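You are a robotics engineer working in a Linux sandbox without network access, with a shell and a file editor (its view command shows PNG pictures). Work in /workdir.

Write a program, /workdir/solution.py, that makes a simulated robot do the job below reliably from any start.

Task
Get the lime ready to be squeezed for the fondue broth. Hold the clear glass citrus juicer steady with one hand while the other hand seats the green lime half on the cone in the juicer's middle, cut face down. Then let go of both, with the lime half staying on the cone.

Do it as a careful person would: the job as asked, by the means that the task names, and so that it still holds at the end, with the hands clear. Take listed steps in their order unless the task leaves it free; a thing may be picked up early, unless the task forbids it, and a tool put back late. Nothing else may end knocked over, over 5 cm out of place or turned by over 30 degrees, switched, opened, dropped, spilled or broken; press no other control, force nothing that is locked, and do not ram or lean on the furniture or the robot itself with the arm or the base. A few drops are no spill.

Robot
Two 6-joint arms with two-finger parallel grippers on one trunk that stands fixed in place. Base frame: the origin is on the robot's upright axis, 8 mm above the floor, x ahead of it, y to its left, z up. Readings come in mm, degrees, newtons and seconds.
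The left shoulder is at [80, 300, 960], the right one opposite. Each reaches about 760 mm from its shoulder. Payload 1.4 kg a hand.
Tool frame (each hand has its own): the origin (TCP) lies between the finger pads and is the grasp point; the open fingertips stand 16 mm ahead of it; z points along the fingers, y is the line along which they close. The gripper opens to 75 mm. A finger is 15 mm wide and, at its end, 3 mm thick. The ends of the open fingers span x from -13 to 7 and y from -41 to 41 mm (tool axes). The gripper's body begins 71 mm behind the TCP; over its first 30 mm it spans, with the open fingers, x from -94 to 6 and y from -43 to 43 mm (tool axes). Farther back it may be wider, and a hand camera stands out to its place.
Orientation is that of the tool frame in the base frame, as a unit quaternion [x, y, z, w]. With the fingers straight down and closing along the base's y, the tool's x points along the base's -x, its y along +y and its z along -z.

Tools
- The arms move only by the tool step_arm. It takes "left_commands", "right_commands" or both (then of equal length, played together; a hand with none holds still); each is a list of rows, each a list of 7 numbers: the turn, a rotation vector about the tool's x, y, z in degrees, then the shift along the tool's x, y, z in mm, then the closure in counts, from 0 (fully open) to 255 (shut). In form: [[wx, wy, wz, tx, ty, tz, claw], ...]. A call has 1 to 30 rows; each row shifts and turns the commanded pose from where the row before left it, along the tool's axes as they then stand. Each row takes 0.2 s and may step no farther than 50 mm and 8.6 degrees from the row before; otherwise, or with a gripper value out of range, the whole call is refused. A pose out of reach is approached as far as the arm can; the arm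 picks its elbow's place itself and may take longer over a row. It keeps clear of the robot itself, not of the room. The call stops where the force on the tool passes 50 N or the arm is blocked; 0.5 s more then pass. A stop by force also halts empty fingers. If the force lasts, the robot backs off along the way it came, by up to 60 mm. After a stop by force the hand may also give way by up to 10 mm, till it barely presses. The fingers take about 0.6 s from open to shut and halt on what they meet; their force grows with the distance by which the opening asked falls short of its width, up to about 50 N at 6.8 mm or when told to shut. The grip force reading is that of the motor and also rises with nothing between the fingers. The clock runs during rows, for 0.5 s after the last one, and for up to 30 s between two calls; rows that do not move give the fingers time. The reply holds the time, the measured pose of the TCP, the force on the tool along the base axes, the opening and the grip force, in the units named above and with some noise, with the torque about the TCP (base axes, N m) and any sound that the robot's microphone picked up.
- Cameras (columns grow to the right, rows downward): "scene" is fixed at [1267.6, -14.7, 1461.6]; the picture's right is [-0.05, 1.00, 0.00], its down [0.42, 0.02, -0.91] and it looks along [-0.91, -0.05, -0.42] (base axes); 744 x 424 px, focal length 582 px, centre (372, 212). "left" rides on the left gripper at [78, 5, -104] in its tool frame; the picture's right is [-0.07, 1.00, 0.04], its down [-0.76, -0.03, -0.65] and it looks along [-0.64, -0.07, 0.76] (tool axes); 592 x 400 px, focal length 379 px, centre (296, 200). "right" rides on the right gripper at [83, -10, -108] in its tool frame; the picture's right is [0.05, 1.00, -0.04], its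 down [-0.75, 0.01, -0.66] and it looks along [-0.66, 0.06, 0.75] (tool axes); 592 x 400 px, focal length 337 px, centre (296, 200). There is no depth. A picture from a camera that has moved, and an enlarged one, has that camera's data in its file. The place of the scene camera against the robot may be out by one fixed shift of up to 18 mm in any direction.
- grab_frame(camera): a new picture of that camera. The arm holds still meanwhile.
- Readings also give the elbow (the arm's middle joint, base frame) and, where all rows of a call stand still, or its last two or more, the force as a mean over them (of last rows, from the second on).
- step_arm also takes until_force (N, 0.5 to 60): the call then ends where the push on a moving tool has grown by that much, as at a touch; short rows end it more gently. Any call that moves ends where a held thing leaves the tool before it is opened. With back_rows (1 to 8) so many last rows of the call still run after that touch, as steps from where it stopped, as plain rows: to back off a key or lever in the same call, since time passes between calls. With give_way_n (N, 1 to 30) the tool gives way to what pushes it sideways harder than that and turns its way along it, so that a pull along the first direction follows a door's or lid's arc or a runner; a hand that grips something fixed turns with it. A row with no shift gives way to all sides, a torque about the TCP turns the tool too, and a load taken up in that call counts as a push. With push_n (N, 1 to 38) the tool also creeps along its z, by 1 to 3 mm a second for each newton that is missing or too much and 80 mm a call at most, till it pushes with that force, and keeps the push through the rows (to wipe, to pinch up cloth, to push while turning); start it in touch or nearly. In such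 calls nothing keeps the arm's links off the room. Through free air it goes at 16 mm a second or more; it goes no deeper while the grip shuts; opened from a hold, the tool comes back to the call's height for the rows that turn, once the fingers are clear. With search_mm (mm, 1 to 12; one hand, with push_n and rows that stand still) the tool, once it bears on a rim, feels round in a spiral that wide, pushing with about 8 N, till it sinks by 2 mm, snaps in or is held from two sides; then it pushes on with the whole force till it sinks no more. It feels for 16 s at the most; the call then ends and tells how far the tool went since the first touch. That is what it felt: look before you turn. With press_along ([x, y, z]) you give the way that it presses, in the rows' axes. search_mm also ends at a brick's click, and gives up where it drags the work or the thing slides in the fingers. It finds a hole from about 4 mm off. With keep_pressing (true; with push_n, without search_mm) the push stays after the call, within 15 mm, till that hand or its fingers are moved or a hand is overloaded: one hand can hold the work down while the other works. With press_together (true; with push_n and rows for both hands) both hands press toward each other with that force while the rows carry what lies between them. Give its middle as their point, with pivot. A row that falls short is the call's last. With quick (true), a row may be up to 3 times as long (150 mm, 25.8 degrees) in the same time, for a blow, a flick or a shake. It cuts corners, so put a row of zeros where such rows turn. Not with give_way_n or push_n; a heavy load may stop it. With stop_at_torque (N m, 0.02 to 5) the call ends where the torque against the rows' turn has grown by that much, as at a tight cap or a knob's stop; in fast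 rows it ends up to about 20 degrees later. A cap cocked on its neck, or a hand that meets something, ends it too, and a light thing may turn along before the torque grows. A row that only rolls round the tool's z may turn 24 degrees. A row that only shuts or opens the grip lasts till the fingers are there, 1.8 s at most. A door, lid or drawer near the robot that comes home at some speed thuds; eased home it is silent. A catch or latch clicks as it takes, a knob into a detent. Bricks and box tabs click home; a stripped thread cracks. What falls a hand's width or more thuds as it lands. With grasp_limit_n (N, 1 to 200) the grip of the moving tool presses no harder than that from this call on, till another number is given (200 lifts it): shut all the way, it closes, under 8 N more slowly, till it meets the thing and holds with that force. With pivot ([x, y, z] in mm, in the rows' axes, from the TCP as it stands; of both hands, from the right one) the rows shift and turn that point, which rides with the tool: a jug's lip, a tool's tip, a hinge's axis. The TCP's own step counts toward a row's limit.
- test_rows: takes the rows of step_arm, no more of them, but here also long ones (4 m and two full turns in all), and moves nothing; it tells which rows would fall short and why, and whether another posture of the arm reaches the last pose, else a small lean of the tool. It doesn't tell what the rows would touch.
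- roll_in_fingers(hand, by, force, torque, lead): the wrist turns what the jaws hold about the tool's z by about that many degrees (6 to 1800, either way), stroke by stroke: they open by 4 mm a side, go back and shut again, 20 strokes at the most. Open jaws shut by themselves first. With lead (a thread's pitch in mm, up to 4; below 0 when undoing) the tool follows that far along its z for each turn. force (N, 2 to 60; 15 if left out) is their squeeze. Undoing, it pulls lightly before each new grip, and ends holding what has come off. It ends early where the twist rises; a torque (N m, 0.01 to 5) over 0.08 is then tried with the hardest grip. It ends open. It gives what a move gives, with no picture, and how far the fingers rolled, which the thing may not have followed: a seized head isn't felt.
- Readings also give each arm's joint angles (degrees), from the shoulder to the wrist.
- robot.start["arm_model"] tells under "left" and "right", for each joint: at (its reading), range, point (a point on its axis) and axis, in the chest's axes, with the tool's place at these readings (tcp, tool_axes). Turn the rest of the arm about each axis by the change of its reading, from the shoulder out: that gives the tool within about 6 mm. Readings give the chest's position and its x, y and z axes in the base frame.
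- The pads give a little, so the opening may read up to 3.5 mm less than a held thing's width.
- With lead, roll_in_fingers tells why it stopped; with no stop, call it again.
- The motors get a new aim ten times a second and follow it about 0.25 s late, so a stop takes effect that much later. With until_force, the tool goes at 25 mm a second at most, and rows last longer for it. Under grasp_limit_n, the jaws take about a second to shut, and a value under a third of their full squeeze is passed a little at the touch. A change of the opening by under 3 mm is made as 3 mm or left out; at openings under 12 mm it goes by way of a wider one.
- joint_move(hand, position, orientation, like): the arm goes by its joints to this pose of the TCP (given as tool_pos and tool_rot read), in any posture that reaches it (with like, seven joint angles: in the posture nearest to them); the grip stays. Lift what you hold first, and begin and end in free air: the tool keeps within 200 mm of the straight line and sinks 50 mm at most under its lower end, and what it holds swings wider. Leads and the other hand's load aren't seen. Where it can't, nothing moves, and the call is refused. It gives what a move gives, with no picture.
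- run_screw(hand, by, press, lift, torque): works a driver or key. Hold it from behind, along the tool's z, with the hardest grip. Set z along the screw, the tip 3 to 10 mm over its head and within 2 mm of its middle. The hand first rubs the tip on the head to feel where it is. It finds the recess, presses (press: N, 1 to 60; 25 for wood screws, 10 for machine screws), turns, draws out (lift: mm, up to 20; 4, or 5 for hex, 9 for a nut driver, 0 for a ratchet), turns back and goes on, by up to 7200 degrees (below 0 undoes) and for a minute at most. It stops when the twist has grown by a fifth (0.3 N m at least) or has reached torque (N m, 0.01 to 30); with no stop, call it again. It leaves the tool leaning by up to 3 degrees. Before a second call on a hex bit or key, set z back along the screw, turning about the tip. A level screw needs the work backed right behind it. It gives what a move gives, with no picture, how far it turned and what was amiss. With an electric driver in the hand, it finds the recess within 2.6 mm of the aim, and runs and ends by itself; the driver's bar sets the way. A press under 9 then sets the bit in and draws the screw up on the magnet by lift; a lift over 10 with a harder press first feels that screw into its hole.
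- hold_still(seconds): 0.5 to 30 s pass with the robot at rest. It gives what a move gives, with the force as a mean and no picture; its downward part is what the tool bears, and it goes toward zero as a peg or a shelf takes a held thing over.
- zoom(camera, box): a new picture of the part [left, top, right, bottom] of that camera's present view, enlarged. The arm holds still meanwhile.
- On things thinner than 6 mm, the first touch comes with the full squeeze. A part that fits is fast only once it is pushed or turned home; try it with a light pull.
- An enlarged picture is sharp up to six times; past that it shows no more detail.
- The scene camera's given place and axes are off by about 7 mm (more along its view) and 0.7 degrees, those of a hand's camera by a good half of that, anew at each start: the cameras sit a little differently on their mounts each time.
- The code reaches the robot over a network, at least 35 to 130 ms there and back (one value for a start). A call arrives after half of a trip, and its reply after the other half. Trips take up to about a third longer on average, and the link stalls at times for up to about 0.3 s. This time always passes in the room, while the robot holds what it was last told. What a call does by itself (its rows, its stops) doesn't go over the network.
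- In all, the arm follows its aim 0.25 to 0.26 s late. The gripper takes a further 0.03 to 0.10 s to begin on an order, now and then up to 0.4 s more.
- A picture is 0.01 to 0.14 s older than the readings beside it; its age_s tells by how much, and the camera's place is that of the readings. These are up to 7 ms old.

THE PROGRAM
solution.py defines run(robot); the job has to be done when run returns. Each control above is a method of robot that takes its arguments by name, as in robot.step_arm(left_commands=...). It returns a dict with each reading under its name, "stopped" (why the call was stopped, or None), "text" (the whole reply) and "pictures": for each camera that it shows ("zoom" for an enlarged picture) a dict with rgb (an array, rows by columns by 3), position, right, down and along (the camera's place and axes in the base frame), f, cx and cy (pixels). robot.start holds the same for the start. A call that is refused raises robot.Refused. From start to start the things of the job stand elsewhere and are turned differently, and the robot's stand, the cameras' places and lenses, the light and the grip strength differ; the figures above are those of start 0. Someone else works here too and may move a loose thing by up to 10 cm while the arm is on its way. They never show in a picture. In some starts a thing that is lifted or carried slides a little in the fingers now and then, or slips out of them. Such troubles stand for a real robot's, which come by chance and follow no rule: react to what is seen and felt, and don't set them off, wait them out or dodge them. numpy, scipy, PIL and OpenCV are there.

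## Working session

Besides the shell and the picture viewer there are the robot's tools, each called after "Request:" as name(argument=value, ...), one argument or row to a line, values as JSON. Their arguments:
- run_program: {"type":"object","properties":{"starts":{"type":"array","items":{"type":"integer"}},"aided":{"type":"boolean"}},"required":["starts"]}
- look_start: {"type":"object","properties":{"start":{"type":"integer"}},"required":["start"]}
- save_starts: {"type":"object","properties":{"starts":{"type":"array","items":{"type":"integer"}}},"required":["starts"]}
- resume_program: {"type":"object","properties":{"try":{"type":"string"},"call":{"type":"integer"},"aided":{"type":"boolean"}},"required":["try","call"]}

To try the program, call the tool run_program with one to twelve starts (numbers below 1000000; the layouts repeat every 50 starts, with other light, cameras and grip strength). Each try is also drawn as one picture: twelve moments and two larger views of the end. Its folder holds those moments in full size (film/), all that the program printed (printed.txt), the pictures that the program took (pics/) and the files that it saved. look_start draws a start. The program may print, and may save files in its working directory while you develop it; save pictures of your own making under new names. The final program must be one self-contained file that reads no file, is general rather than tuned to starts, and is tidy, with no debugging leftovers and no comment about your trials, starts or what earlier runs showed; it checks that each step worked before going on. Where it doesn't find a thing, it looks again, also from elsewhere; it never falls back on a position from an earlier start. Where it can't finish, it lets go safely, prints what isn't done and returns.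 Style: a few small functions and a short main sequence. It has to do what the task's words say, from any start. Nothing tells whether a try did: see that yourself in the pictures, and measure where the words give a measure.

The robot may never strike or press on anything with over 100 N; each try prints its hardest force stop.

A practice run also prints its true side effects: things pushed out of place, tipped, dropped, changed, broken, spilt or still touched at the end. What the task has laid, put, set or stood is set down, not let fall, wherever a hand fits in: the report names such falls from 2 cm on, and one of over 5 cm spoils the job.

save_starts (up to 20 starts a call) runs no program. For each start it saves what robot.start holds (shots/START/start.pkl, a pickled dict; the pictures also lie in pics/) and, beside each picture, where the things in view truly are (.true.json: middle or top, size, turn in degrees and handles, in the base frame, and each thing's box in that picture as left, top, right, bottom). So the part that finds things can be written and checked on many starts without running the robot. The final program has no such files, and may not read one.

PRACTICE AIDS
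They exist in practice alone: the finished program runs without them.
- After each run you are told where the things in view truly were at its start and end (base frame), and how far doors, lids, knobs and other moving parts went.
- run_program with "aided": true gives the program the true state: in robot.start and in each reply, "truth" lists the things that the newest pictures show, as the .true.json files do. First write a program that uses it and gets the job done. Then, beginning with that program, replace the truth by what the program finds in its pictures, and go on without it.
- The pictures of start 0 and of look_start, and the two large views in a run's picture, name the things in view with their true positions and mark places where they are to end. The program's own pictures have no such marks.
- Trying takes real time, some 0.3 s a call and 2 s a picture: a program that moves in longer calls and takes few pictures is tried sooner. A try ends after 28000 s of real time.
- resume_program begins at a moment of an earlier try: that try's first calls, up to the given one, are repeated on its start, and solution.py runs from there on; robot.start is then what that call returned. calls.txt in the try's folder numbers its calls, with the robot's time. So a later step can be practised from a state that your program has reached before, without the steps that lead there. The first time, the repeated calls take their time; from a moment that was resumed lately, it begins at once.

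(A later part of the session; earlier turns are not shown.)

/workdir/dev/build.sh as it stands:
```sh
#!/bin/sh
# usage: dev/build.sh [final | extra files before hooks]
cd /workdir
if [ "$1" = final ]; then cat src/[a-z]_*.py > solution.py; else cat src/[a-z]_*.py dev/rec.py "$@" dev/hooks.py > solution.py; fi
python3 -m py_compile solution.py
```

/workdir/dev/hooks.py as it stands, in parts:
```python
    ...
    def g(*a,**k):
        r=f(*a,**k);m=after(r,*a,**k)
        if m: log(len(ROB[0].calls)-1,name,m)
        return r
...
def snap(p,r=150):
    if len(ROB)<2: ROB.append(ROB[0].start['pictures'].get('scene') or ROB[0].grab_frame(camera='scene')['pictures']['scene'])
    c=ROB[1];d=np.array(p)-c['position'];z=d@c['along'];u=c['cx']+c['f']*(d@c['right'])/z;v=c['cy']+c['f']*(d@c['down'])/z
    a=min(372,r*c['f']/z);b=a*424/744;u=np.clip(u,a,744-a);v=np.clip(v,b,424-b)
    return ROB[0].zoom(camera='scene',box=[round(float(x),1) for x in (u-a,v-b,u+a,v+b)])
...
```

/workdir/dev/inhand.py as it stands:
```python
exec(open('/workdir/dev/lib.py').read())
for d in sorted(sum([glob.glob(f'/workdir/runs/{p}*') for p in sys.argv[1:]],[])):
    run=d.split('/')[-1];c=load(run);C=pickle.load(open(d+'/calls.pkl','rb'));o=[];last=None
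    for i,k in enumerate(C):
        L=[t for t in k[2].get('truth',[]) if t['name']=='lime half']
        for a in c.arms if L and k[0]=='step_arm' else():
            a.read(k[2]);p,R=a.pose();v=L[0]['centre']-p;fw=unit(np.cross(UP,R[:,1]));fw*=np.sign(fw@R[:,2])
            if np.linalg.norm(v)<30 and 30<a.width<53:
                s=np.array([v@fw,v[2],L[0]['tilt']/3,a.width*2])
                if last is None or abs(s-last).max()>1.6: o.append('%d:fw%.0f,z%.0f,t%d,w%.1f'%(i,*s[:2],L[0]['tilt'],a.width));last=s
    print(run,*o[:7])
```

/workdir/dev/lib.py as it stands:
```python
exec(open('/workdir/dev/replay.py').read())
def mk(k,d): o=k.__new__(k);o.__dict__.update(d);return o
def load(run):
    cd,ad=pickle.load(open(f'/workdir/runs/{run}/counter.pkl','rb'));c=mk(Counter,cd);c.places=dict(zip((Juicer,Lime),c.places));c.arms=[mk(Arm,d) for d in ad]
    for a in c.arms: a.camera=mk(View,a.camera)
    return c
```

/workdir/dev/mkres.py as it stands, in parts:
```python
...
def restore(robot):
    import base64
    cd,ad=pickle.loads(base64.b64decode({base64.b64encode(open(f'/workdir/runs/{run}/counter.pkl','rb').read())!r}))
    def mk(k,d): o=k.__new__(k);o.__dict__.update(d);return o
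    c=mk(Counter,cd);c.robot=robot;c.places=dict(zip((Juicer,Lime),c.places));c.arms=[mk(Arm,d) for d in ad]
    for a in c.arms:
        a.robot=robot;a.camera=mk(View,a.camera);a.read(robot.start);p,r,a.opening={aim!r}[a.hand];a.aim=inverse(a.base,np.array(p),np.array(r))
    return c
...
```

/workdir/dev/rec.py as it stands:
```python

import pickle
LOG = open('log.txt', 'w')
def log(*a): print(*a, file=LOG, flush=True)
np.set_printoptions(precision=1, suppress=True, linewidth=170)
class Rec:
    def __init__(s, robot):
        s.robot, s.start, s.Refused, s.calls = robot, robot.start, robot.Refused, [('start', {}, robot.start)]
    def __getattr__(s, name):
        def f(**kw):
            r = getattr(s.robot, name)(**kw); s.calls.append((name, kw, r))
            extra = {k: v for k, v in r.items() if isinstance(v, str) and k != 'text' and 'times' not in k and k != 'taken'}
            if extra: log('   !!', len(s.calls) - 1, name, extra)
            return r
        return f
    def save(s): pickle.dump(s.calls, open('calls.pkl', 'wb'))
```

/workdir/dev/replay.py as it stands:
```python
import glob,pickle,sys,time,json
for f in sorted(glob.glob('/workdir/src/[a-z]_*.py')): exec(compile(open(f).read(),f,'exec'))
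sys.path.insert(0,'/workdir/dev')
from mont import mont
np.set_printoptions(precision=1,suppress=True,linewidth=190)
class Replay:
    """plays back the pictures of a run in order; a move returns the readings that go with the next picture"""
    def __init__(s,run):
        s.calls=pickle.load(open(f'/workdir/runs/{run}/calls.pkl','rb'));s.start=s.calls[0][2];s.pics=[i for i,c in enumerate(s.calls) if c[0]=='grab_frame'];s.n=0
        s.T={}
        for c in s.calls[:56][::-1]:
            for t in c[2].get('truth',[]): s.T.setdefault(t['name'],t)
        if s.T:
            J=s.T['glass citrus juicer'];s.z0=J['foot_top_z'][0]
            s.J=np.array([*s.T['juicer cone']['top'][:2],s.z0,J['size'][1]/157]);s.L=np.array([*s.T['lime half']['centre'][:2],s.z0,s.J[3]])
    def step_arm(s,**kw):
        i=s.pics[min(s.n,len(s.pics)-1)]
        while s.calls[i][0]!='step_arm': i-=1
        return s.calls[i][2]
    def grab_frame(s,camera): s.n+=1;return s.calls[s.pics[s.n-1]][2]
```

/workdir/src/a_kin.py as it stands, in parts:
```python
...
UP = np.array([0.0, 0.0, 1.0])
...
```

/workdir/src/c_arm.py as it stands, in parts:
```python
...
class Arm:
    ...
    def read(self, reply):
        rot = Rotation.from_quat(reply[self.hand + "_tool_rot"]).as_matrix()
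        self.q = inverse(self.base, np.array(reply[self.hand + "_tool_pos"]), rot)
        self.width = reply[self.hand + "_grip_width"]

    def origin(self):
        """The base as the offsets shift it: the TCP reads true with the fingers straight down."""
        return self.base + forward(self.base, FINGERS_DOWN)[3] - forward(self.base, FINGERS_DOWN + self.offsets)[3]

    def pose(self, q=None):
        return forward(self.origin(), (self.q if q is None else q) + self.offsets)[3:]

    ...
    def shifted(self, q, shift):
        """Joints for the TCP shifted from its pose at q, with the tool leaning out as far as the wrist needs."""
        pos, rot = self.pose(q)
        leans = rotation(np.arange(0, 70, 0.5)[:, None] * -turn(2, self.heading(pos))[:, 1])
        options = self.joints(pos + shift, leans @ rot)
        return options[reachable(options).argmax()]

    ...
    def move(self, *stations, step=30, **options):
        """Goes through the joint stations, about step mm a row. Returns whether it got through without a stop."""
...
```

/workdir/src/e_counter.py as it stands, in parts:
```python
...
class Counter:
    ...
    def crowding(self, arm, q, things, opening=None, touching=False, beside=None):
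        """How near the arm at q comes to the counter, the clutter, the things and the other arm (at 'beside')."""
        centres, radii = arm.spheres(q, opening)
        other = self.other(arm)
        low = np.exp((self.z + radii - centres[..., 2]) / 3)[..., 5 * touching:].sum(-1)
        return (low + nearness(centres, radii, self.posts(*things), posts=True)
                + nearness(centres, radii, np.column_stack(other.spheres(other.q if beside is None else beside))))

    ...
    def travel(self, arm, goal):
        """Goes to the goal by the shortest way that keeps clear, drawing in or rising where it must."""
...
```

Request:
run_program(
  starts=[3,7,11,12,13,15,16,17],
  aided=true,
)

```text
start 3: the program ran to its end; ended at 197 s after 143 calls; force stops 0; side effects: none; picture: runs/020_start3/film.png
truly, at the start (base frame, mm): glass citrus juicer middle [550.0, 104.0, 895.0], turned -23.0 degrees; lime half middle [529.0, -63.0, 886.0], turned 60.0 degrees; juicer cone top [546.0, 95.0, 898.0], turned 116.0 degrees; four zone key middle [475.0, 391.0, 875.0], slid to -0.0 (shut 0.0, open 1.0); three zone key middle [470.0, 434.0, 875.0], slid to -0.0 (shut 0.0, open 1.0); two zone key middle [466.0, 478.0, 875.0], slid to -0.0 (shut 0.0, open 1.0); wooden spoon middle [642.0, -389.0, 878.0], turned 0.0 degrees; washing-up liquid bottle middle [699.0, -124.0, 978.0], turned -6.0 degrees; top utensil unit drawer middle [664.0, 64.0, 753.0], slid to 0.0 (shut 0.0, open 459.0); lemongrass stalk middle [790.0, -227.0, 875.0], turned 13.0 degrees; lid middle [699.0, -124.0, 1081.0], turned -6.0 degrees; lemongrass stalk middle [790.0, -188.0, 875.0], turned 6.0 degrees; saucepan middle [741.0, 465.0, 926.0], turned 158.0 degrees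; store cupboard door middle [528.0, -475.0, 493.0], turned to 0.0 degrees (shut 0.0, open 108.0)
truly, at the end (base frame, mm): glass citrus juicer middle [556.0, 111.0, 895.0], turned -17.0 degrees; lime half middle [553.0, 103.0, 913.0], turned 94.0 degrees; juicer cone top [553.0, 102.0, 898.0], turned 122.0 degrees; lid middle [699.0, -124.0, 1081.0], turned -6.0 degrees; four zone key middle [475.0, 391.0, 875.0], slid to -0.0 (shut 0.0, open 1.0); three zone key middle [470.0, 434.0, 875.0], slid to -0.0 (shut 0.0, open 1.0); two zone key middle [466.0, 478.0, 875.0], slid to -0.0 (shut 0.0, open 1.0); wooden spoon middle [642.0, -389.0, 878.0], turned 0.0 degrees
truly, parts that move: four zone key slides from 0 (shut) to 1 (open) mm: -0 at the start, -0 to -0 on the way, -0 at the end; three zone key slides from 0 (shut) to 1 (open) mm: -0 at the start, -0 to -0 on the way, -0 at the end; two zone key slides from 0 (shut) to 1 (open) mm: -0 at the start, -0 to -0 on the way, -0 at the end; top utensil unit drawer slides from 0 (shut) to 459 (open) mm: 0 at the start, 0 to 0 on the way, 0 at the end; store cupboard door turns from 0 (shut) to 108 (open) degrees: 0 at the start, 0 to 0 on the way, 0 at the end; spring onion leaf turns from -70 (shut) to 70 (open) degrees: 0 at the start, 0 to 0 on the way, 0 at the end; spring onion leaf turns from -70 (shut) to 70 (open) degrees: 0 at the start, 0 to 0 on the way, 0 at the end; spring onion leaf turns from -70 (shut) to 70 (open) degrees: 0 at the start, 0 to 0 on the way, 0 at the end
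The lime half sits on the cone.

start 7: the program ran to its end; ended at 395 s after 258 calls; force stops 0; side effects: lime half tipped; juicer was pushed out of place; picture: runs/020_start7/film.png
truly, at the start (base frame, mm): glass citrus juicer middle [488.0, 123.0, 873.0], turned 119.0 degrees; lime half middle [601.0, -134.0, 864.0], turned 87.0 degrees; juicer cone top [496.0, 128.0, 876.0], turned -102.0 degrees; four zone key middle [389.0, 387.0, 854.0], slid to -0.0 (shut 0.0, open 1.0); three zone key middle [386.0, 429.0, 854.0], slid to -0.0 (shut 0.0, open 1.0); two zone key middle [384.0, 472.0, 854.0], slid to -0.0 (shut 0.0, open 1.0); wooden spoon middle [515.0, -385.0, 857.0], turned -3.0 degrees; washing-up liquid bottle middle [543.0, -272.0, 955.0], turned -78.0 degrees; lid middle [543.0, -272.0, 1056.0], turned -78.0 degrees; spring onion middle [655.0, 129.0, 878.0], turned -87.0 degrees; top utensil unit drawer middle [558.0, 57.0, 734.0], slid to 0.0 (shut 0.0, open 450.0); teaspoon middle [712.0, 219.0, 877.0], turned -6.0 degrees; saucepan middle [653.0, 446.0, 904.0], turned 155.0 degrees; spring onion middle [694.0, 113.0, 878.0], turned -87.0 degrees; fondue pot middle [546.0, -597.0, 899.0], turned -67.0 degrees; lemongrass stalk middle [677.0, -185.0, 854.0], turned 11.0 degrees
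truly, at the end (base frame, mm): glass citrus juicer middle [527.0, 80.0, 873.0], turned 176.0 degrees; lime half middle [491.0, 97.0, 881.0], turned -166.0 degrees; juicer cone top [527.0, 89.0, 876.0], turned -45.0 degrees; lid middle [543.0, -272.0, 1056.0], turned -78.0 degrees; washing-up liquid bottle middle [543.0, -272.0, 955.0], turned -78.0 degrees; four zone key middle [389.0, 387.0, 854.0], slid to -0.0 (shut 0.0, open 1.0); three zone key middle [386.0, 429.0, 854.0], slid to -0.0 (shut 0.0, open 1.0); two zone key middle [384.0, 472.0, 854.0], slid to -0.0 (shut 0.0, open 1.0); wooden spoon middle [515.0, -385.0, 857.0], turned -3.0 degrees
truly, parts that move: four zone key slides from 0 (shut) to 1 (open) mm: -0 at the start, -0 to -0 on the way, -0 at the end; three zone key slides from 0 (shut) to 1 (open) mm: -0 at the start, -0 to -0 on the way, -0 at the end; two zone key slides from 0 (shut) to 1 (open) mm: -0 at the start, -0 to -0 on the way, -0 at the end; top utensil unit drawer slides from 0 (shut) to 450 (open) mm: 0 at the start, 0 to 0 on the way, 0 at the end; store cupboard door turns from 0 (shut) to 108 (open) degrees: 0 at the start, 0 to 0 on the way, 0 at the end; spring onion leaf turns from -70 (shut) to 70 (open) degrees: 0 at the start, 0 to 0 on the way, 0 at the end; spring onion leaf turns from -70 (shut) to 70 (open) degrees: 0 at the start, 0 to 0 on the way, 0 at the end; spring onion leaf turns from -70 (shut) to 70 (open) degrees: -0 at the start, -0 to -0 on the way, -0 at the end
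The lime half sits on the cone.

start 11: the program ran to its end; ended at 265 s after 181 calls; force stops 0; side effects: none; picture: runs/020_start11/film.png
truly, at the start (base frame, mm): glass citrus juicer middle [481.0, 152.0, 858.0], turned -85.0 degrees; lime half middle [516.0, -56.0, 849.0], turned -72.0 degrees; juicer cone top [472.0, 151.0, 861.0], turned 54.0 degrees; four zone key middle [377.0, 377.0, 839.0], slid to -0.0 (shut 0.0, open 1.0); three zone key middle [377.0, 419.0, 839.0], slid to -0.0 (shut 0.0, open 1.0); wooden spoon middle [471.0, -390.0, 841.0], turned -5.0 degrees; lemongrass stalk middle [632.0, -238.0, 839.0], turned -1.0 degrees; spring onion slice middle [641.0, -333.0, 842.0], turned 1.0 degrees; spring onion slice middle [645.0, -323.0, 842.0], turned -29.0 degrees; small garnish bowl middle [648.0, -330.0, 852.0], turned -89.0 degrees; lemongrass stalk middle [637.0, -196.0, 839.0], turned -4.0 degrees; spring onion middle [647.0, 112.0, 863.0], turned -89.0 degrees; fondue pot middle [493.0, -600.0, 883.0], turned -69.0 degrees; saucepan middle [640.0, 426.0, 889.0], turned 152.0 degrees; teaspoon middle [707.0, 199.0, 862.0], turned -8.0 degrees; kitchen scale tare button middle [627.0, -555.0, 852.0], slid to -0.0 (shut 0.0, open 2.0)
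truly, at the end (base frame, mm): glass citrus juicer middle [482.0, 152.0, 858.0], turned -84.0 degrees; lime half middle [473.0, 152.0, 875.0], turned -21.0 degrees; juicer cone top [473.0, 151.0, 861.0], turned 55.0 degrees; four zone key middle [377.0, 377.0, 839.0], slid to -0.0 (shut 0.0, open 1.0); three zone key middle [377.0, 419.0, 839.0], slid to -0.0 (shut 0.0, open 1.0); wooden spoon middle [471.0, -390.0, 841.0], turned -5.0 degrees
truly, parts that move: four zone key slides from 0 (shut) to 1 (open) mm: -0 at the start, -0 to -0 on the way, -0 at the end; three zone key slides from 0 (shut) to 1 (open) mm: -0 at the start, -0 to -0 on the way, -0 at the end; kitchen scale tare button slides from 0 (shut) to 2 (open) mm: -0 at the start, -0 to -0 on the way, -0 at the end; spring onion leaf turns from -70 (shut) to 70 (open) degrees: 0 at the start, 0 to 0 on the way, 0 at the end; top utensil unit drawer slides from 0 (shut) to 445 (open) mm: 0 at the start, 0 to 0 on the way, 0 at the end; spring onion leaf turns from -70 (shut) to 70 (open) degrees: 0 at the start, 0 to 0 on the way, 0 at the end; spring onion leaf turns from -70 (shut) to 70 (open) degrees: 0 at the start, 0 to 0 on the way, 0 at the end; spring onion leaf turns from -70 (shut) to 70 (open) degrees: -0.1 at the start, -0.1 to -0.1 on the way, -0.1 at the end
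The lime half sits on the cone.

start 12: the program ran to its end; ended at 258 s after 181 calls; force stops 0; side effects: none; picture: runs/020_start12/film.png
truly, at the start (base frame, mm): glass citrus juicer middle [483.0, 48.0, 888.0], turned 60.0 degrees; lime half middle [462.0, -195.0, 879.0], turned -173.0 degrees; juicer cone top [491.0, 43.0, 891.0], turned -161.0 degrees; four zone key middle [406.0, 406.0, 869.0], slid to -0.0 (shut 0.0, open 1.0); three zone key middle [406.0, 449.0, 869.0], slid to -0.0 (shut 0.0, open 1.0); wooden spoon middle [483.0, -356.0, 871.0], turned -16.0 degrees; two zone key middle [407.0, 492.0, 869.0], slid to -0.0 (shut 0.0, open 1.0); one zone key middle [407.0, 535.0, 869.0], slid to -0.0 (shut 0.0, open 1.0); soy sauce bottle middle [576.0, 219.0, 953.0], turned 103.0 degrees; lemongrass stalk middle [612.0, -190.0, 869.0], turned 6.0 degrees; lid middle [576.0, 219.0, 1037.0], turned 103.0 degrees; fondue pot middle [495.0, -590.0, 914.0], turned -71.0 degrees; top utensil unit drawer middle [552.0, 65.0, 749.0], slid to 0.0 (shut 0.0, open 452.0); spring onion middle [668.0, 125.0, 893.0], turned -91.0 degrees; store cupboard door middle [357.0, -447.0, 492.0], turned to 0.0 degrees (shut 0.0, open 108.0); second utensil unit drawer middle [552.0, 65.0, 612.0], slid to 0.0 (shut 0.0, open 452.0)
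truly, at the end (base frame, mm): glass citrus juicer middle [482.0, 49.0, 888.0], turned 59.0 degrees; lime half middle [489.0, 45.0, 906.0], turned -136.0 degrees; juicer cone top [489.0, 44.0, 891.0], turned -162.0 degrees; lid middle [576.0, 219.0, 1037.0], turned 103.0 degrees; soy sauce bottle middle [576.0, 219.0, 953.0], turned 103.0 degrees; four zone key middle [406.0, 406.0, 869.0], slid to -0.0 (shut 0.0, open 1.0); wooden spoon middle [483.0, -356.0, 871.0], turned -16.0 degrees; three zone key middle [406.0, 449.0, 869.0], slid to -0.0 (shut 0.0, open 1.0); two zone key middle [407.0, 492.0, 869.0], slid to -0.0 (shut 0.0, open 1.0); one zone key middle [407.0, 535.0, 869.0], slid to -0.0 (shut 0.0, open 1.0); fondue pot middle [495.0, -590.0, 914.0], turned -71.0 degrees
truly, parts that move: four zone key slides from 0 (shut) to 1 (open) mm: -0 at the start, -0 to -0 on the way, -0 at the end; three zone key slides from 0 (shut) to 1 (open) mm: -0 at the start, -0 to -0 on the way, -0 at the end; two zone key slides from 0 (shut) to 1 (open) mm: -0 at the start, -0 to -0 on the way, -0 at the end; one zone key slides from 0 (shut) to 1 (open) mm: -0 at the start, -0 to -0 on the way, -0 at the end; top utensil unit drawer slides from 0 (shut) to 452 (open) mm: 0 at the start, 0 to 0 on the way, 0 at the end; store cupboard door turns from 0 (shut) to 108 (open) degrees: 0 at the start, 0 to 0 on the way, 0 at the end; second utensil unit drawer slides from 0 (shut) to 452 (open) mm: 0 at the start, 0 to 0 on the way, 0 at the end; spring onion leaf turns from -70 (shut) to 70 (open) degrees: 0 at the start, 0 to 0 on the way, 0 at the end
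The lime half sits on the cone.

start 13: the program ran to its end; ended at 185 s after 139 calls; force stops 0; side effects: none; picture: runs/020_start13/film.png
truly, at the start (base frame, mm): glass citrus juicer middle [414.0, 96.0, 847.0], turned -140.0 degrees; lime half middle [361.0, -37.0, 839.0], turned -74.0 degrees; juicer cone top [409.0, 103.0, 850.0], turned -1.0 degrees; lid middle [557.0, 239.0, 911.0], turned 101.0 degrees; funnel middle [441.0, 364.0, 884.0], turned 108.0 degrees; paprika jar middle [557.0, 239.0, 870.0], turned 101.0 degrees; four zone key middle [356.0, 400.0, 829.0], slid to -0.0 (shut 0.0, open 1.0); pepper mill middle [565.0, -40.0, 905.0], turned 38.0 degrees; three zone key middle [353.0, 441.0, 829.0], slid to -0.0 (shut 0.0, open 1.0); two zone key middle [351.0, 483.0, 829.0], slid to -0.0 (shut 0.0, open 1.0); spring onion middle [645.0, 172.0, 852.0], turned -89.0 degrees; top utensil unit drawer middle [523.0, 81.0, 712.0], slid to 0.0 (shut 0.0, open 438.0); wooden spoon middle [485.0, -350.0, 831.0], turned -2.0 degrees; spring onion middle [682.0, 155.0, 852.0], turned -89.0 degrees; lemongrass stalk middle [644.0, -157.0, 828.0], turned 15.0 degrees; lemongrass stalk middle [646.0, -205.0, 828.0], turned 18.0 degrees
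truly, at the end (base frame, mm): glass citrus juicer middle [414.0, 96.0, 847.0], turned -140.0 degrees; lime half middle [409.0, 103.0, 864.0], turned -53.0 degrees; juicer cone top [409.0, 103.0, 850.0], turned -1.0 degrees; lid middle [557.0, 239.0, 911.0], turned 101.0 degrees; funnel middle [441.0, 364.0, 884.0], turned 108.0 degrees; paprika jar middle [557.0, 239.0, 870.0], turned 101.0 degrees; three zone key middle [353.0, 441.0, 829.0], slid to -0.0 (shut 0.0, open 1.0); wooden spoon middle [485.0, -350.0, 831.0], turned -2.0 degrees
truly, parts that move: four zone key slides from 0 (shut) to 1 (open) mm: -0 at the start, -0 to -0 on the way, -0 at the end; three zone key slides from 0 (shut) to 1 (open) mm: -0 at the start, -0 to -0 on the way, -0 at the end; two zone key slides from 0 (shut) to 1 (open) mm: -0 at the start, -0 to -0 on the way, -0 at the end; top utensil unit drawer slides from 0 (shut) to 438 (open) mm: 0 at the start, 0 to 0 on the way, 0 at the end; spring onion leaf turns from -70 (shut) to 70 (open) degrees: 0 at the start, 0 to 0 on the way, 0 at the end; spring onion leaf turns from -70 (shut) to 70 (open) degrees: 0 at the start, 0 to 0 on the way, 0 at the end; spring onion leaf turns from -70 (shut) to 70 (open) degrees: -0.1 at the start, -0.1 to -0.1 on the way, -0.1 at the end; spring onion leaf turns from -70 (shut) to 70 (open) degrees: -0.1 at the start, -0.1 to -0.1 on the way, -0.1 at the end
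The lime half sits on the cone.

start 15: the program ran to its end; ended at 266 s after 186 calls; force stops 0; side effects: none; picture: runs/020_start15/film.png
truly, at the start (base frame, mm): glass citrus juicer middle [495.0, 120.0, 899.0], turned 139.0 degrees; lime half middle [483.0, -265.0, 890.0], turned 80.0 degrees; juicer cone top [501.0, 127.0, 901.0], turned -82.0 degrees; lid middle [525.0, 367.0, 1042.0], turned -23.0 degrees; four zone key middle [460.0, 373.0, 879.0], slid to -0.0 (shut 0.0, open 1.0); chilli sauce bottle middle [525.0, 367.0, 963.0], turned -23.0 degrees; three zone key middle [465.0, 416.0, 879.0], slid to -0.0 (shut 0.0, open 1.0); two zone key middle [470.0, 460.0, 879.0], slid to -0.0 (shut 0.0, open 1.0); wooden spoon middle [451.0, -430.0, 882.0], turned -13.0 degrees; one zone key middle [475.0, 503.0, 879.0], slid to -0.0 (shut 0.0, open 1.0); fondue pot middle [445.0, -651.0, 925.0], turned -77.0 degrees; plus key middle [483.0, 570.0, 879.0], slid to -0.0 (shut 0.0, open 1.0); small garnish bowl middle [641.0, -394.0, 892.0], turned -97.0 degrees; lemongrass stalk middle [625.0, -318.0, 879.0], turned 23.0 degrees
truly, at the end (base frame, mm): glass citrus juicer middle [491.0, 121.0, 899.0], turned 136.0 degrees; lime half middle [498.0, 128.0, 917.0], turned 132.0 degrees; juicer cone top [497.0, 128.0, 901.0], turned -85.0 degrees; lid middle [525.0, 367.0, 1042.0], turned -23.0 degrees; chilli sauce bottle middle [525.0, 367.0, 963.0], turned -23.0 degrees; four zone key middle [460.0, 373.0, 879.0], slid to -0.0 (shut 0.0, open 1.0); two zone key middle [470.0, 460.0, 879.0], slid to -0.0 (shut 0.0, open 1.0); wooden spoon middle [451.0, -430.0, 882.0], turned -13.0 degrees; lemongrass stalk middle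 [605.0, -241.0, 879.0], turned -30.0 degrees; lemongrass stalk middle [625.0, -318.0, 879.0], turned 23.0 degrees; small garnish bowl middle [641.0, -394.0, 892.0], turned -97.0 degrees
truly, parts that move: four zone key slides from 0 (shut) to 1 (open) mm: -0 at the start, -0 to -0 on the way, -0 at the end; three zone key slides from 0 (shut) to 1 (open) mm: -0 at the start, -0 to -0 on the way, -0 at the end; two zone key slides from 0 (shut) to 1 (open) mm: -0 at the start, -0 to -0 on the way, -0 at the end; one zone key slides from 0 (shut) to 1 (open) mm: -0 at the start, -0 to -0 on the way, -0 at the end; plus key slides from 0 (shut) to 1 (open) mm: -0 at the start, -0 to -0 on the way, -0 at the end; top utensil unit drawer slides from 0 (shut) to 463 (open) mm: 0 at the start, 0 to 0 on the way, 0 at the end; spring onion leaf turns from -70 (shut) to 70 (open) degrees: 0 at the start, 0 to 0 on the way, 0 at the end; spring onion leaf turns from -70 (shut) to 70 (open) degrees: 0 at the start, 0 to 0 on the way, 0 at the end
The lime half sits on the cone.

start 16: the program ran to its end; ended at 638 s after 387 calls; force stops 0; side effects: lime half tipped; spilled 13 ml or g; something was spilt; picture: runs/020_start16/film.png
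truly, at the start (base frame, mm): glass citrus juicer middle [525.0, 106.0, 878.0], turned -134.0 degrees; lime half middle [559.0, -146.0, 870.0], turned -136.0 degrees; juicer cone top [519.0, 112.0, 881.0], turned 5.0 degrees; four zone key middle [430.0, 428.0, 859.0], slid to -0.0 (shut 0.0, open 1.0); wooden spoon middle [530.0, -343.0, 862.0], turned -5.0 degrees; three zone key middle [429.0, 470.0, 859.0], slid to -0.0 (shut 0.0, open 1.0); two zone key middle [428.0, 512.0, 859.0], slid to -0.0 (shut 0.0, open 1.0); one zone key middle [427.0, 555.0, 859.0], slid to -0.0 (shut 0.0, open 1.0); fondue pot middle [554.0, -554.0, 904.0], turned -69.0 degrees; top utensil unit drawer middle [588.0, 95.0, 741.0], slid to 0.0 (shut 0.0, open 447.0); lemongrass stalk middle [695.0, -153.0, 859.0], turned -5.0 degrees; spring onion middle [735.0, 136.0, 883.0], turned -76.0 degrees; teaspoon middle [775.0, 235.0, 882.0], turned 4.0 degrees; second utensil unit drawer middle [588.0, 95.0, 605.0], slid to 0.0 (shut 0.0, open 447.0); spring onion middle [776.0, 127.0, 883.0], turned -77.0 degrees; store cupboard door middle [413.0, -417.0, 487.0], turned to 0.0 degrees (shut 0.0, open 108.0)
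truly, at the end (base frame, mm): glass citrus juicer middle [504.0, 100.0, 878.0], turned -139.0 degrees; lime half middle [478.0, 78.0, 885.0], turned 99.0 degrees; juicer cone top [498.0, 107.0, 881.0], turned 0.0 degrees; four zone key middle [430.0, 428.0, 859.0], slid to -0.0 (shut 0.0, open 1.0); wooden spoon middle [530.0, -343.0, 862.0], turned -5.0 degrees; three zone key middle [429.0, 470.0, 859.0], slid to -0.0 (shut 0.0, open 1.0); two zone key middle [428.0, 512.0, 859.0], slid to -0.0 (shut 0.0, open 1.0)
truly, parts that move: four zone key slides from 0 (shut) to 1 (open) mm: -0 at the start, -0 to -0 on the way, -0 at the end; three zone key slides from 0 (shut) to 1 (open) mm: -0 at the start, -0 to -0 on the way, -0 at the end; two zone key slides from 0 (shut) to 1 (open) mm: -0 at the start, -0 to -0 on the way, -0 at the end; one zone key slides from 0 (shut) to 1 (open) mm: -0 at the start, -0 to -0 on the way, -0 at the end; top utensil unit drawer slides from 0 (shut) to 447 (open) mm: 0 at the start, 0 to 0 on the way, 0 at the end; second utensil unit drawer slides from 0 (shut) to 447 (open) mm: 0 at the start, 0 to 0 on the way, 0 at the end; store cupboard door turns from 0 (shut) to 108 (open) degrees: 0 at the start, 0 to 0 on the way, 0 at the end; spring onion leaf turns from -70 (shut) to 70 (open) degrees: 0 at the start, 0 to 0 on the way, 0 at the end
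Not done: the lime half isn't seated on the cone: the juicer can't be held

start 17: the program ran to its end; ended at 258 s after 182 calls; force stops 0; side effects: none; picture: runs/020_start17/film.png
truly, at the start (base frame, mm): glass citrus juicer middle [428.0, 31.0, 862.0], turned -81.0 degrees; lime half middle [459.0, -173.0, 853.0], turned -171.0 degrees; juicer cone top [420.0, 29.0, 865.0], turned 58.0 degrees; four zone key middle [390.0, 386.0, 843.0], slid to -0.0 (shut 0.0, open 1.0); wooden spoon middle [452.0, -385.0, 846.0], turned -7.0 degrees; three zone key middle [391.0, 428.0, 843.0], slid to -0.0 (shut 0.0, open 1.0); paprika jar middle [523.0, 189.0, 885.0], turned 128.0 degrees; lid middle [523.0, 189.0, 927.0], turned 128.0 degrees; lemongrass stalk middle [568.0, -265.0, 843.0], turned 5.0 degrees; lemongrass stalk middle [566.0, -185.0, 843.0], turned -39.0 degrees; small garnish bowl middle [631.0, -333.0, 856.0], turned -91.0 degrees; coriander jar middle [553.0, -60.0, 885.0], turned -99.0 degrees; lid middle [553.0, -60.0, 927.0], turned -99.0 degrees; spring onion middle [610.0, 84.0, 867.0], turned -84.0 degrees; fondue pot middle [465.0, -596.0, 887.0], turned -71.0 degrees; kitchen scale tare button middle [601.0, -558.0, 856.0], slid to -0.0 (shut 0.0, open 2.0)
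truly, at the end (base frame, mm): glass citrus juicer middle [428.0, 30.0, 862.0], turned -80.0 degrees; lime half middle [419.0, 29.0, 879.0], turned -125.0 degrees; juicer cone top [419.0, 28.0, 865.0], turned 59.0 degrees; lid middle [523.0, 189.0, 927.0], turned 128.0 degrees; paprika jar middle [523.0, 189.0, 885.0], turned 128.0 degrees; wooden spoon middle [452.0, -385.0, 846.0], turned -7.0 degrees
truly, parts that move: four zone key slides from 0 (shut) to 1 (open) mm: -0 at the start, -0 to -0 on the way, -0 at the end; three zone key slides from 0 (shut) to 1 (open) mm: -0 at the start, -0 to -0 on the way, -0 at the end; kitchen scale tare button slides from 0 (shut) to 2 (open) mm: -0 at the start, -0 to -0 on the way, -0 at the end; spring onion leaf turns from -70 (shut) to 70 (open) degrees: 0 at the start, 0 to 0 on the way, 0 at the end; spring onion leaf turns from -70 (shut) to 70 (open) degrees: 0 at the start, 0 to 0 on the way, 0 at the end; top utensil unit drawer slides from 0 (shut) to 445 (open) mm: 0 at the start, 0 to 0 on the way, 0 at the end; spring onion leaf turns from -70 (shut) to 70 (open) degrees: -0.1 at the start, -0.1 to -0.1 on the way, -0.1 at the end; spring onion leaf turns from -70 (shut) to 70 (open) degrees: -0.1 at the start, -0.1 to -0.1 on the way, -0.1 at the end
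The lime half sits on the cone.
```

```bash
cd /workdir; python3 dev/sum.py 020; python3 dev/inhand.py 020; grep sight_lime runs/020*/log.txt | cut -c10-120
```

```text
== 020_start11 J2(.45) 4,-1,0; L2(.60) 3,-2,-2; L1@92 None; L2@98 None; L4(.74) -2,-3,3; L2(.70) 2,-3,-2; J2(.44) 2,-1,2; L2(.65) 2,-3,0; L1(.53) 1,-3,0; SHUT@137 r c0.02 t42 s0 w40.6 Jt0; J2(.53) 1,2,-1; SHUT@150 l c0.44 t54 s-20 w5.1 Jt0; L1(.61) 11,0,-6; L1(.66) 6,3,-2; J1(.39) -3,-2,5; over -2,2,55 t1; over -3,4,43 t1; OPEN@166 r c0.03 t44 s0 0,3,27 Jt0; OPEN@169 w5.1 F5.3 Jt0; L2(.68) 2,1,3
== 020_start12 J2(.52) -6,1,3; L2(.85) -2,-2,-1; L1@93 None; L2@99 None; L4(.84) -3,-3,2; L2(.81) -2,-2,0; J2(.55) -5,1,2; L2(.85) -1,-2,-1; L1(.87) 0,-2,-1; SHUT@138 r c0.00 t42 s0 w43.1 Jt0; J2(.56) -1,2,2; SHUT@151 l c0.84 t54 s-24 w5.3 Jt0; L1(.83) 6,1,-3; L1(.81) -2,6,-2; J1(.30) -7,0,4; over -3,1,58 t1; over -1,2,45 t1; OPEN@166 r c0.09 t44 s0 1,2,28 Jt0; OPEN@169 w5.3 F6.3 Jt0; L2(.81) -4,0,0
== 020_start13 J2(.55) 3,3,-1; L2(.76) 4,1,-4; L1(.78) 4,1,-4; SHUT@95 r c0.00 t42 s0 w41.1 Jt0; J2(.43) -4,-2,-3; SHUT@109 l c0.41 t52 s-19 w5.5 Jt0; L1(.76) 11,6,-6; L1(.75) 9,3,-2; J1(.50) 3,0,1; over -1,2,56 t1; over 0,3,42 t1; OPEN@124 r c0.05 t44 s0 0,1,26 Jt0; OPEN@127 w5.5 F3.5 Jt0; L2(.78) 6,0,-1
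== 020_start15 J2(.52) 0,0,3; L2(.86) 1,-2,-3; L1@91 None; L2@97 None; L4(.82) -1,1,0; L2(.86) -1,3,-2; J2(.53) 0,0,3; L2(.83) 1,0,-3; L1(.84) 1,0,-2; SHUT@136 r c0.00 t40 s0 w43.1 Jt0; J2(.49) -4,1,0; SHUT@149 l c0.45 t50 s-19 w5.6 Jt0; L1(.74) 11,2,-5; L1(.77) 2,4,0; J1(.41) -1,1,1; over 2,7,50 t1; over 2,6,38 t1; OPEN@171 r c0.05 t42 s0 1,1,28 Jt0; OPEN@174 w5.6 F6.3 Jt0; L2(.82) 0,0,2
== 020_start16 J2(.54) -2,2,-1; L2(.84) 0,-3,-4; L1(.67) 9,0,-6; SHUT@95 r c0.00 t42 s0 w34.0 Jt0; J2(.42) -3,-1,1; SHUT@108 l c0.47 t54 s-20 w5.2 Jt0; L1(.73) 6,-1,-5; !! 113 step_arm {'stopped': 'stopped in row 21 (right hand): the held ; OPEN@114 w5.2 F4.7 Jt0; OPEN@118 w19.6 F20.3 Jt0; L2@126 None; L4(.61) -2,3,11; L2(.62) 3,8,9; J2(.50) -1,0,-1; L2(.65) 4,9,7; L1(.72) 6,10,9; over -14,-38,19 t106; SHUT@164 r c0.62 t40 s0 w44.0 Jt0; J2(.31) -5,-2,1; over -14,-39,20 t105; over -14,-39,20 t105; SHUT@178 l c0.48 t54 s-20 w5.2 Jt0; L1(.63) 6,18,8; L1(.57) 11,12,12; J1@187 None; settle@193 5,3,8; over -3,-4,54 t89; OPEN@194 w5.2 F7.1 Jt0; over 0,-18,51 t84; over 15,-24,37 t84; OPEN@208 r c0.00 t40 s0 20,-20,32 Jt0; L2(.40) 1,2,13; J2(.27) 0,-4,3; L2(.38) 4,6,5; L1(.53) -1,14,2; settle@238 -1,0,-5; over 18,-31,15 t179; SHUT@240 r c2.06 t32 s-15 w42.0 Jt0; J2(.29) -1,1,-2; over 17,-32,14 t177; over 17,-32,14 t177; SHUT@254 l c1.20 t58 s-21 w4.4 Jt0; L1(.49) -5,31,-8; L1(.50) -4,26,-3; J1@264 None; over -4,-13,52 t175; over -4,-16,43 t173; OPEN@277 r c0.20 t34 s-16 -8,-32,22 Jt0; OPEN@280 w4.4 F6.2 Jt0; L2(.39) 2,0,15; J2@296 None; J4(.39) -4,2,-9; J2(.27) -5,-9,7; L2(.39) 1,2,14; L1@323 None; L2(.41) 5,3,10; J2(.29) -3,-3,2; L2(.41) 2,4,13; L1(.47) 3,12,9; over -9,-34,15 t176; SHUT@349 r c0.61 t38 s0 w42.0 Jt0; J2@356 None; J4(.36) 339,-320,-8; J2(.38) 348,-328,-5; over -13,-29,41 t177; over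 -15,-30,30 t178; OPEN@384 r c0.00 t38 s0 -19,-28,18 Jt0
== 020_start17 J2(.47) -1,-3,1; L2(.79) 0,-3,-2; L1@93 None; L2@99 None; L4(.81) -2,-4,5; L2(.73) 0,0,-1; J2(.46) 2,0,0; L2(.68) 3,-1,-4; L1(.78) 0,-3,-2; SHUT@139 r c0.92 t40 s3 w41.1 Jt0; J2(.40) -2,0,3; SHUT@152 l c0.50 t56 s-21 w5.1 Jt0; L1(.74) 9,0,-6; L1(.72) 6,6,-4; J1(.29) -2,0,2; over -3,0,59 t1; over -3,1,44 t1; OPEN@167 r c0.07 t42 s3 0,1,28 Jt0; OPEN@170 w5.1 F8.0 Jt0; L2(.67) 2,0,-2
== 020_start3 J2(.39) 10,5,-3; L2(.71) 1,2,-5; L1(.89) -6,0,-2; SHUT@97 r c0.00 t40 s0 w42.6 Jt0; J2(.52) 1,4,1; SHUT@110 l c0.44 t50 s-19 w19.4 Jt0; L1(.78) 3,5,-7; L1(.80) 14,2,4; J1@119 None; over 4,10,44 t1; !! 126 step_arm {'stopped': 'stopped in row 5 (left hand): the held th; settle@126 0,-9,-1; over -1,0,28 t2; OPEN@128 r c0.08 t42 s0 0,1,28 Jt0; OPEN@131 w19.4 F7.1 Jt0; L2(.66) 1,2,-2
== 020_start7 J2(.44) -9,2,5; L2(.70) 1,1,-1; L1@93 None; L2@99 None; L4(.95) -2,-2,4; L2(.61) -8,-1,6; J2(.52) -2,3,6; L2(.86) 0,-2,2; L1(.83) -2,-3,3; SHUT@137 r c0.00 t42 s0 w42.7 Jt0; J2(.48) 2,-2,1; SHUT@151 l c0.37 t52 s-19 w4.5 Jt0; L1(.78) 5,2,-3; L1(.80) -12,1,8; J1@160 None; over 15,14,48 t15; over 17,16,33 t44; OPEN@171 r c0.04 t44 s0 26,24,26 Jt0; OPEN@174 w4.5 F7.3 Jt0; L2(.52) -11,-3,8; L2(.57) 1,-2,2; L1(.52) 4,-7,-1; over 37,4,17 t47; SHUT@197 l c2.73 t38 s12 w7.3 Jt0; OPEN@199 w7.3 FNone Jt0; L2(.70) 2,-11,3; J2@214 None; J4(.53) -1,-1,-1; J2(.45) -3,-4,8; L2(.46) 0,-3,7; L1(.50) -10,0,9; over -1,37,17 t48; !! 245 step_arm {'stopped': 'stopped in row 2 (right hand): the held t; SHUT@245 r c2.14 t44 s17 w0.0 Jt0; OPEN@247 w0.0 FNone Jt0; L2(.62) 7,-3,7
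020_start11 137:fw-2,z-2,t0,w40.6 154:fw-3,z-4,t1,w40.6 161:fw-2,z-6,t1,w40.6 165:fw-2,z-5,t6,w40.3
020_start12 138:fw2,z-0,t0,w43.1
020_start13 95:fw-5,z1,t0,w41.1 114:fw-5,z-1,t1,w40.9
020_start15 136:fw1,z2,t0,w43.1 154:fw2,z-5,t1,w42.2 161:fw2,z-6,t1,w42.2
020_start16 95:fw-14,z1,t4,w34.0 164:fw-11,z-5,t105,w44.0 188:fw-13,z-3,t96,w43.6 189:fw-12,z-1,t90,w43.6 197:fw-12,z1,t86,w43.6 240:fw-11,z-15,t178,w42.0 256:fw-11,z-14,t173,w41.6
020_start17 139:fw1,z-0,t0,w41.1 157:fw-0,z-2,t1,w41.1
020_start3 97:fw7,z3,t0,w42.6 114:fw6,z1,t2,w42.6 115:fw-2,z-5,t2,w42.6 122:fw-4,z-6,t1,w42.6 127:fw0,z-4,t1,w42.6
020_start7 137:fw4,z-3,t0,w42.7 156:fw10,z-13,t1,w42.7 162:fw12,z-13,t10,w42.3 163:fw12,z-13,t15,w42.3 165:fw14,z-15,t44,w40.6
start11/log.txt:153 sight_lime [ 9.3 -0.3 22.4] true [13.   2.5 10.3] load [13.6 -0.1 11.7]
start11/log.txt:157 sight_lime [12.2 -0.6 18.2] true [15.1  2.6 12.9] load [13.6 -0.1 11.7]
start12/log.txt:154 sight_lime [ 6.4  0.3 18.6] true [ 9.2  1.  12.4] load [10.8 -0.1 11.8]
start12/log.txt:158 sight_lime [ 8.4  0.3 16. ] true [ 9.6 -4.2 12. ] load [10.8 -0.1 11.8]
start13/log.txt:112 sight_lime [ 7.4  0.2 18.7] true [12.4  3.   6.6] load [11.8 -0.1 12.3]
start13/log.txt:116 sight_lime [10.2 -0.2 14.3] true [13.8  5.6  7.9] load [11.8 -0.1 12.3]
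start15/log.txt:152 sight_lime [ 3.4  1.4 21.7] true [ 8.3  1.  10.3] load [ 8.8 -0.1 12.2]
start15/log.txt:157 sight_lime [ 9.1  0.7 20. ] true [12.2  0.4 16.6] load [ 8.8 -0.1 12.2]
start16/log.txt:111 sight_lime [19.9 -1.4  8.4] true [20.5  1.4  0.6] load [19.9 -0.  11.3]
start16/log.txt:181 sight_lime [ 1.7  1.8 14.6] true [21.3  0.9  7.9] load [6.7 0.  9.3]
start16/log.txt:185 sight_lime [2.1 0.6 9.7] true [22.1  1.5  8.4] load [6.7 0.  9.3]
start16/log.txt:258 sight_lime [-0.7  5.2 41.4] true [22.6  6.7 19.5] load [11.2  4.4 23.3]
start16/log.txt:262 sight_lime [ 3.3  4.9 37.3] true [23.8  8.9 20.9] load [11.2  4.4 23.3]
start17/log.txt:155 sight_lime [ 7.1 -0.8 21.1] true [10.1  0.5 11.4] load [11.5 -0.7 12.7]
start17/log.txt:159 sight_lime [ 7.6 -0.8 21.3] true [11.7  1.3 12.9] load [11.5 -0.7 12.7]
start3/log.txt:113 sight_lime [ 3.1  0.2 23. ] true [ 2.5 -2.7 14.2] load [ 8.5 -0.1 12.2]
start3/log.txt:117 sight_lime [ 6.8  0.1 17.1] true [15.6 10.9 13.6] load [ 8.5 -0.1 12.2]
start7/log.txt:154 sight_lime [ 7.8 -0.7 21.8] true [ 9.7  0.1 15.8] load [11.3 -0.  11.9]
start7/log.txt:158 sight_lime [11.1 -0.8 16.1] true [ 12.5 -10.8  26.6] load [11.3 -0.  11.9]
```

```bash
cd /workdir && cat > dev/y1.py <<'E'
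exec(open('/workdir/dev/lib.py').read())
for run in sys.argv[1:]:
    c=load(run);C=pickle.load(open(f'runs/{run}/calls.pkl','rb'));a=c.arms[1];print(run,np.degrees(a.offsets),a.origin()-a.base,'left',np.degrees(c.arms[0].offsets),c.arms[0].origin()-c.arms[0].base);last=np.zeros(3)
    for i,k in enumerate(C[:200]):
        L=[t for t in k[2].get('truth',[]) if t['name']=='lime half']
        if k[0]=='step_arm' and L:
            a.read(k[2]);p,R=a.pose();v=L[0]['centre']-p
            if np.linalg.norm(v)<35 and 30<a.width<53 and abs(v-last).max()>1.5:
                last=v;print('  ',i,k[2]['t'],[(n[0],len(v)) for n,v in k[1].items() if 'comm' in n],np.degrees(a.q).round(),'L-model',v,'L-read',np.array(L[0]['centre'])-k[2]['right_tool_pos'],L[0]['tilt'],k[2]['right_ft_force'])
E
python3 dev/y1.py 020_start3 020_start7 020_start12 018_start3
```

```text
020_start3 [-0.2  0.5  0.2  5.7  2.1 -1.7] [23.5 -4.  -3.2] left [ 0.1  0.1  0.1 -2.2  1.9 -2.1] [-9.2 -4.3  2. ]
   97 116.6 [('r', 10)] [29. 28. 97.  8. -3.  3.] L-model [7.7 1.2 3.1] L-read [ 10.5 -10.7 -19.2] 0 [-0.8, -1.4, 2.1]
   114 144.4 [('r', 7)] [29. 26. 95. 13. -3.  3.] L-model [6.4 1.5 1.3] L-read [  9.1 -10.4 -20.4] 2 [0.5, -0.3, -2.8]
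   115 149.6 [('r', 22)] [ 38.  60.  27.  45.  12. -15.] L-model [-9.9  3.8 -5.2] L-read [ -4.1 -10.3 -28.5] 2 [-7.3, -6.4, -3.1]
   122 155.9 [('r', 3)] [ 38.  63.  24.  45.  11. -14.] L-model [-9.9  1.7 -5.8] L-read [ -4.3 -12.7 -29.1] 1 [6.2, 2.6, 3.1]
   126 161.2 [('r', 5)] [ 38.  62.  28.  44.  10. -14.] L-model [-9.4  3.2 -5.9] L-read [ -4.4 -11.6 -28.4] 2 [-0.5, -0.9, -0.5]
   127 163.0 [('r', 6)] [ 38.  59.  36.  38.  11. -14.] L-model [-6.2  4.  -3.5] L-read [ -0.9 -10.6 -26.6] 1 [7.8, 5.9, 5.8]
020_start7 [-0.1  0.5  0.1 -4.6  0.9  5.1] [-20.1  -5.9   5.1] left [ 0.1 -0.3 -0.  -3.8  0.8  0. ] [-15.9  -2.7   1.1]
   137 184.6 [('r', 10)] [26. 45. 76. 21. -0. -5.] L-model [ 3.2  1.7 -3. ] L-read [-5.   7.4  6.6] 0 [-1.2, -0.1, 1.9]
   156 221.0 [('r', 20)] [ 42.  60.  32.  49.   8. -14.] L-model [ 15.3   1.9 -12.5] L-read [ 3.2 10.1 -2.9] 1 [9.8, 8.0, 2.5]
   162 227.1 [('r', 3)] [ 43.  62.  32.  47.   8. -14.] L-model [ 14.8   3.8 -13.3] L-read [ 2.6 12.  -3.8] 10 [8.1, 7.5, 0.7]
   165 234.1 [('r', 5)] [ 43.  61.  37.  43.   8. -14.] L-model [ 15.4   6.5 -15. ] L-read [ 3.  14.5 -5.4] 44 [-10.2, -10.3, -2.2]
   170 241.1 [('r', 6)] [ 42.  61.  41.  36.   8. -14.] L-model [ 14.9   7.  -13.4] L-read [ 2.  14.5 -3.1] 41 [3.1, 3.0, 2.1]
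020_start12 [-0.1  0.5  0.1  0.3  2.1  4.7] [ 0.7 -9.3  1.9] left [ 0.   0.2  0.1 -0.4 -0.1 -0.4] [-1.5  0.6  1.5]
   138 183.8 [('r', 10)] [ 19.  -6. 142.  -1.  -3.  -3.] L-model [ 1.4  1.7 -0.3] L-read [-2.9  0.3 -2.8] 0 [-0.9, -0.2, 2.0]
   156 217.7 [('r', 22)] [ 36.  34.  73.  30.  13. -21.] L-model [ 4.3 -1.  -0.3] L-read [-2.8 -5.6 -3.7] 1 [-5.8, -3.5, -2.0]
018_start3 [-0.1  0.4  0.1  4.5  0.8 -1.4] [18.6 -0.9 -2.5] left [ 0.1  0.1  0.  -2.2  2.  -2.1] [-9.1 -4.3  1.8]
   124 160.6 [('r', 10)] [ 22.  24. 104.   7.  -1.   2.] L-model [ 3.6 -1.4 -0.5] L-read [  6.   -8.1 -17.2] 0 [-0.9, -0.8, 2.0]
   141 189.9 [('r', 7)] [ 22.  23. 100.  14.  -1.   2.] L-model [ 3.  -1.4 -3.2] L-read [  5.3  -8.1 -19.4] 2 [4.6, 1.6, -2.8]
   142 195.3 [('r', 23)] [ 54.  11. 113.   6.  -0.  -8.] L-model [ 5.7 -1.8 -6.5] L-read [ 14.5 -15.1 -24.1] 8 [2.6, 3.7, 0.4]
   145 201.2 [('r', 21)] [38. 56. 33. 44.  6. -7.] L-model [-7.1 -2.9 -8.9] L-read [ -1.3 -13.2 -26.8] 1 [-6.9, -6.9, -2.9]
   148 203.7 [('r', 4)] [38. 61. 25. 48.  6. -7.] L-model [-11.6  -2.8 -10.3] L-read [ -6.  -13.3 -27.8] 0 [-3.6, -3.2, -0.7]
   153 210.6 [('r', 6)] [38. 59. 35. 41.  6. -6.] L-model [-9.  -1.7 -9. ] L-read [ -3.7 -12.5 -26.3] 1 [5.8, 3.8, 3.0]
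```

```bash
cd /workdir && python3 dev/mkres.py 020_start3 97; cat > dev/x3.py <<'E'

def run(robot):
    c = restore(robot); a = c.arms[1]; a.holding = Lime; g = np.random.default_rng(3)
    a.move(a.shifted(a.q, 60 * UP), step=8); snap(a.pose()[0], 2000)
    q = np.radians(g.uniform([0, -25, 26, -20, -40, -50], [60, 70, 145, 70, 40, 50], (30000, 6)))
    pos, rot = a.pose(q)
    q = q[(pos[:, 2] > c.z + 30) & (pos[:, 2] < c.z + 220) & (rot[:, 2, 2] < -0.4) & (pos[:, 0] > 330)]
    q = q[c.crowding(a, q, [Juicer]) < 0.01][:45]
    for x in q:
        if not c.travel(a, x): break
        a.move(x); log('POSE', len(robot.calls) - 1)
E
dev/build.sh dev/res.py dev/x3.py
```

```text
step_arm 116.6
97 116.6 s step_arm
```

Request:
resume_program(
  try="020_start3",
  call=97,
  aided=true,
)

```text
start 3: the program ran to its end; ended at 427 s after 107 calls; force stops 0; side effects: lime half is still touched; picture: runs/021_start3/film.png
truly, at the start (base frame, mm): glass citrus juicer middle [550.0, 104.0, 895.0], turned -23.0 degrees; lime half middle [529.0, -63.0, 886.0], turned 60.0 degrees; juicer cone top [546.0, 95.0, 898.0], turned 116.0 degrees; four zone key middle [475.0, 391.0, 875.0], slid to -0.0 (shut 0.0, open 1.0); three zone key middle [470.0, 434.0, 875.0], slid to -0.0 (shut 0.0, open 1.0); two zone key middle [466.0, 478.0, 875.0], slid to -0.0 (shut 0.0, open 1.0); wooden spoon middle [642.0, -389.0, 878.0], turned 0.0 degrees; washing-up liquid bottle middle [699.0, -124.0, 978.0], turned -6.0 degrees; top utensil unit drawer middle [664.0, 64.0, 753.0], slid to 0.0 (shut 0.0, open 459.0); lemongrass stalk middle [790.0, -227.0, 875.0], turned 13.0 degrees; lid middle [699.0, -124.0, 1081.0], turned -6.0 degrees; lemongrass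 stalk middle [790.0, -188.0, 875.0], turned 6.0 degrees; saucepan middle [741.0, 465.0, 926.0], turned 158.0 degrees; store cupboard door middle [528.0, -475.0, 493.0], turned to 0.0 degrees (shut 0.0, open 108.0)
truly, at the end (base frame, mm): glass citrus juicer middle [550.0, 104.0, 895.0], turned -23.0 degrees; lime half middle [396.0, -299.0, 1058.0], turned 24.0 degrees; juicer cone top [546.0, 95.0, 898.0], turned 116.0 degrees; wooden spoon middle [642.0, -389.0, 878.0], turned 0.0 degrees; lid middle [699.0, -124.0, 1081.0], turned -6.0 degrees; washing-up liquid bottle middle [699.0, -124.0, 978.0], turned -6.0 degrees; lemongrass stalk middle [790.0, -227.0, 875.0], turned 13.0 degrees
truly, parts that move: four zone key slides from 0 (shut) to 1 (open) mm: -0 at the start, -0 to -0 on the way, -0 at the end; three zone key slides from 0 (shut) to 1 (open) mm: -0 at the start, -0 to -0 on the way, -0 at the end; two zone key slides from 0 (shut) to 1 (open) mm: -0 at the start, -0 to -0 on the way, -0 at the end; top utensil unit drawer slides from 0 (shut) to 459 (open) mm: 0 at the start, 0 to 0 on the way, 0 at the end; store cupboard door turns from 0 (shut) to 108 (open) degrees: 0 at the start, 0 to 0 on the way, 0 at the end; second utensil unit drawer slides from 0 (shut) to 459 (open) mm: 0 at the start, 0 to 0 on the way, 0 at the end
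```

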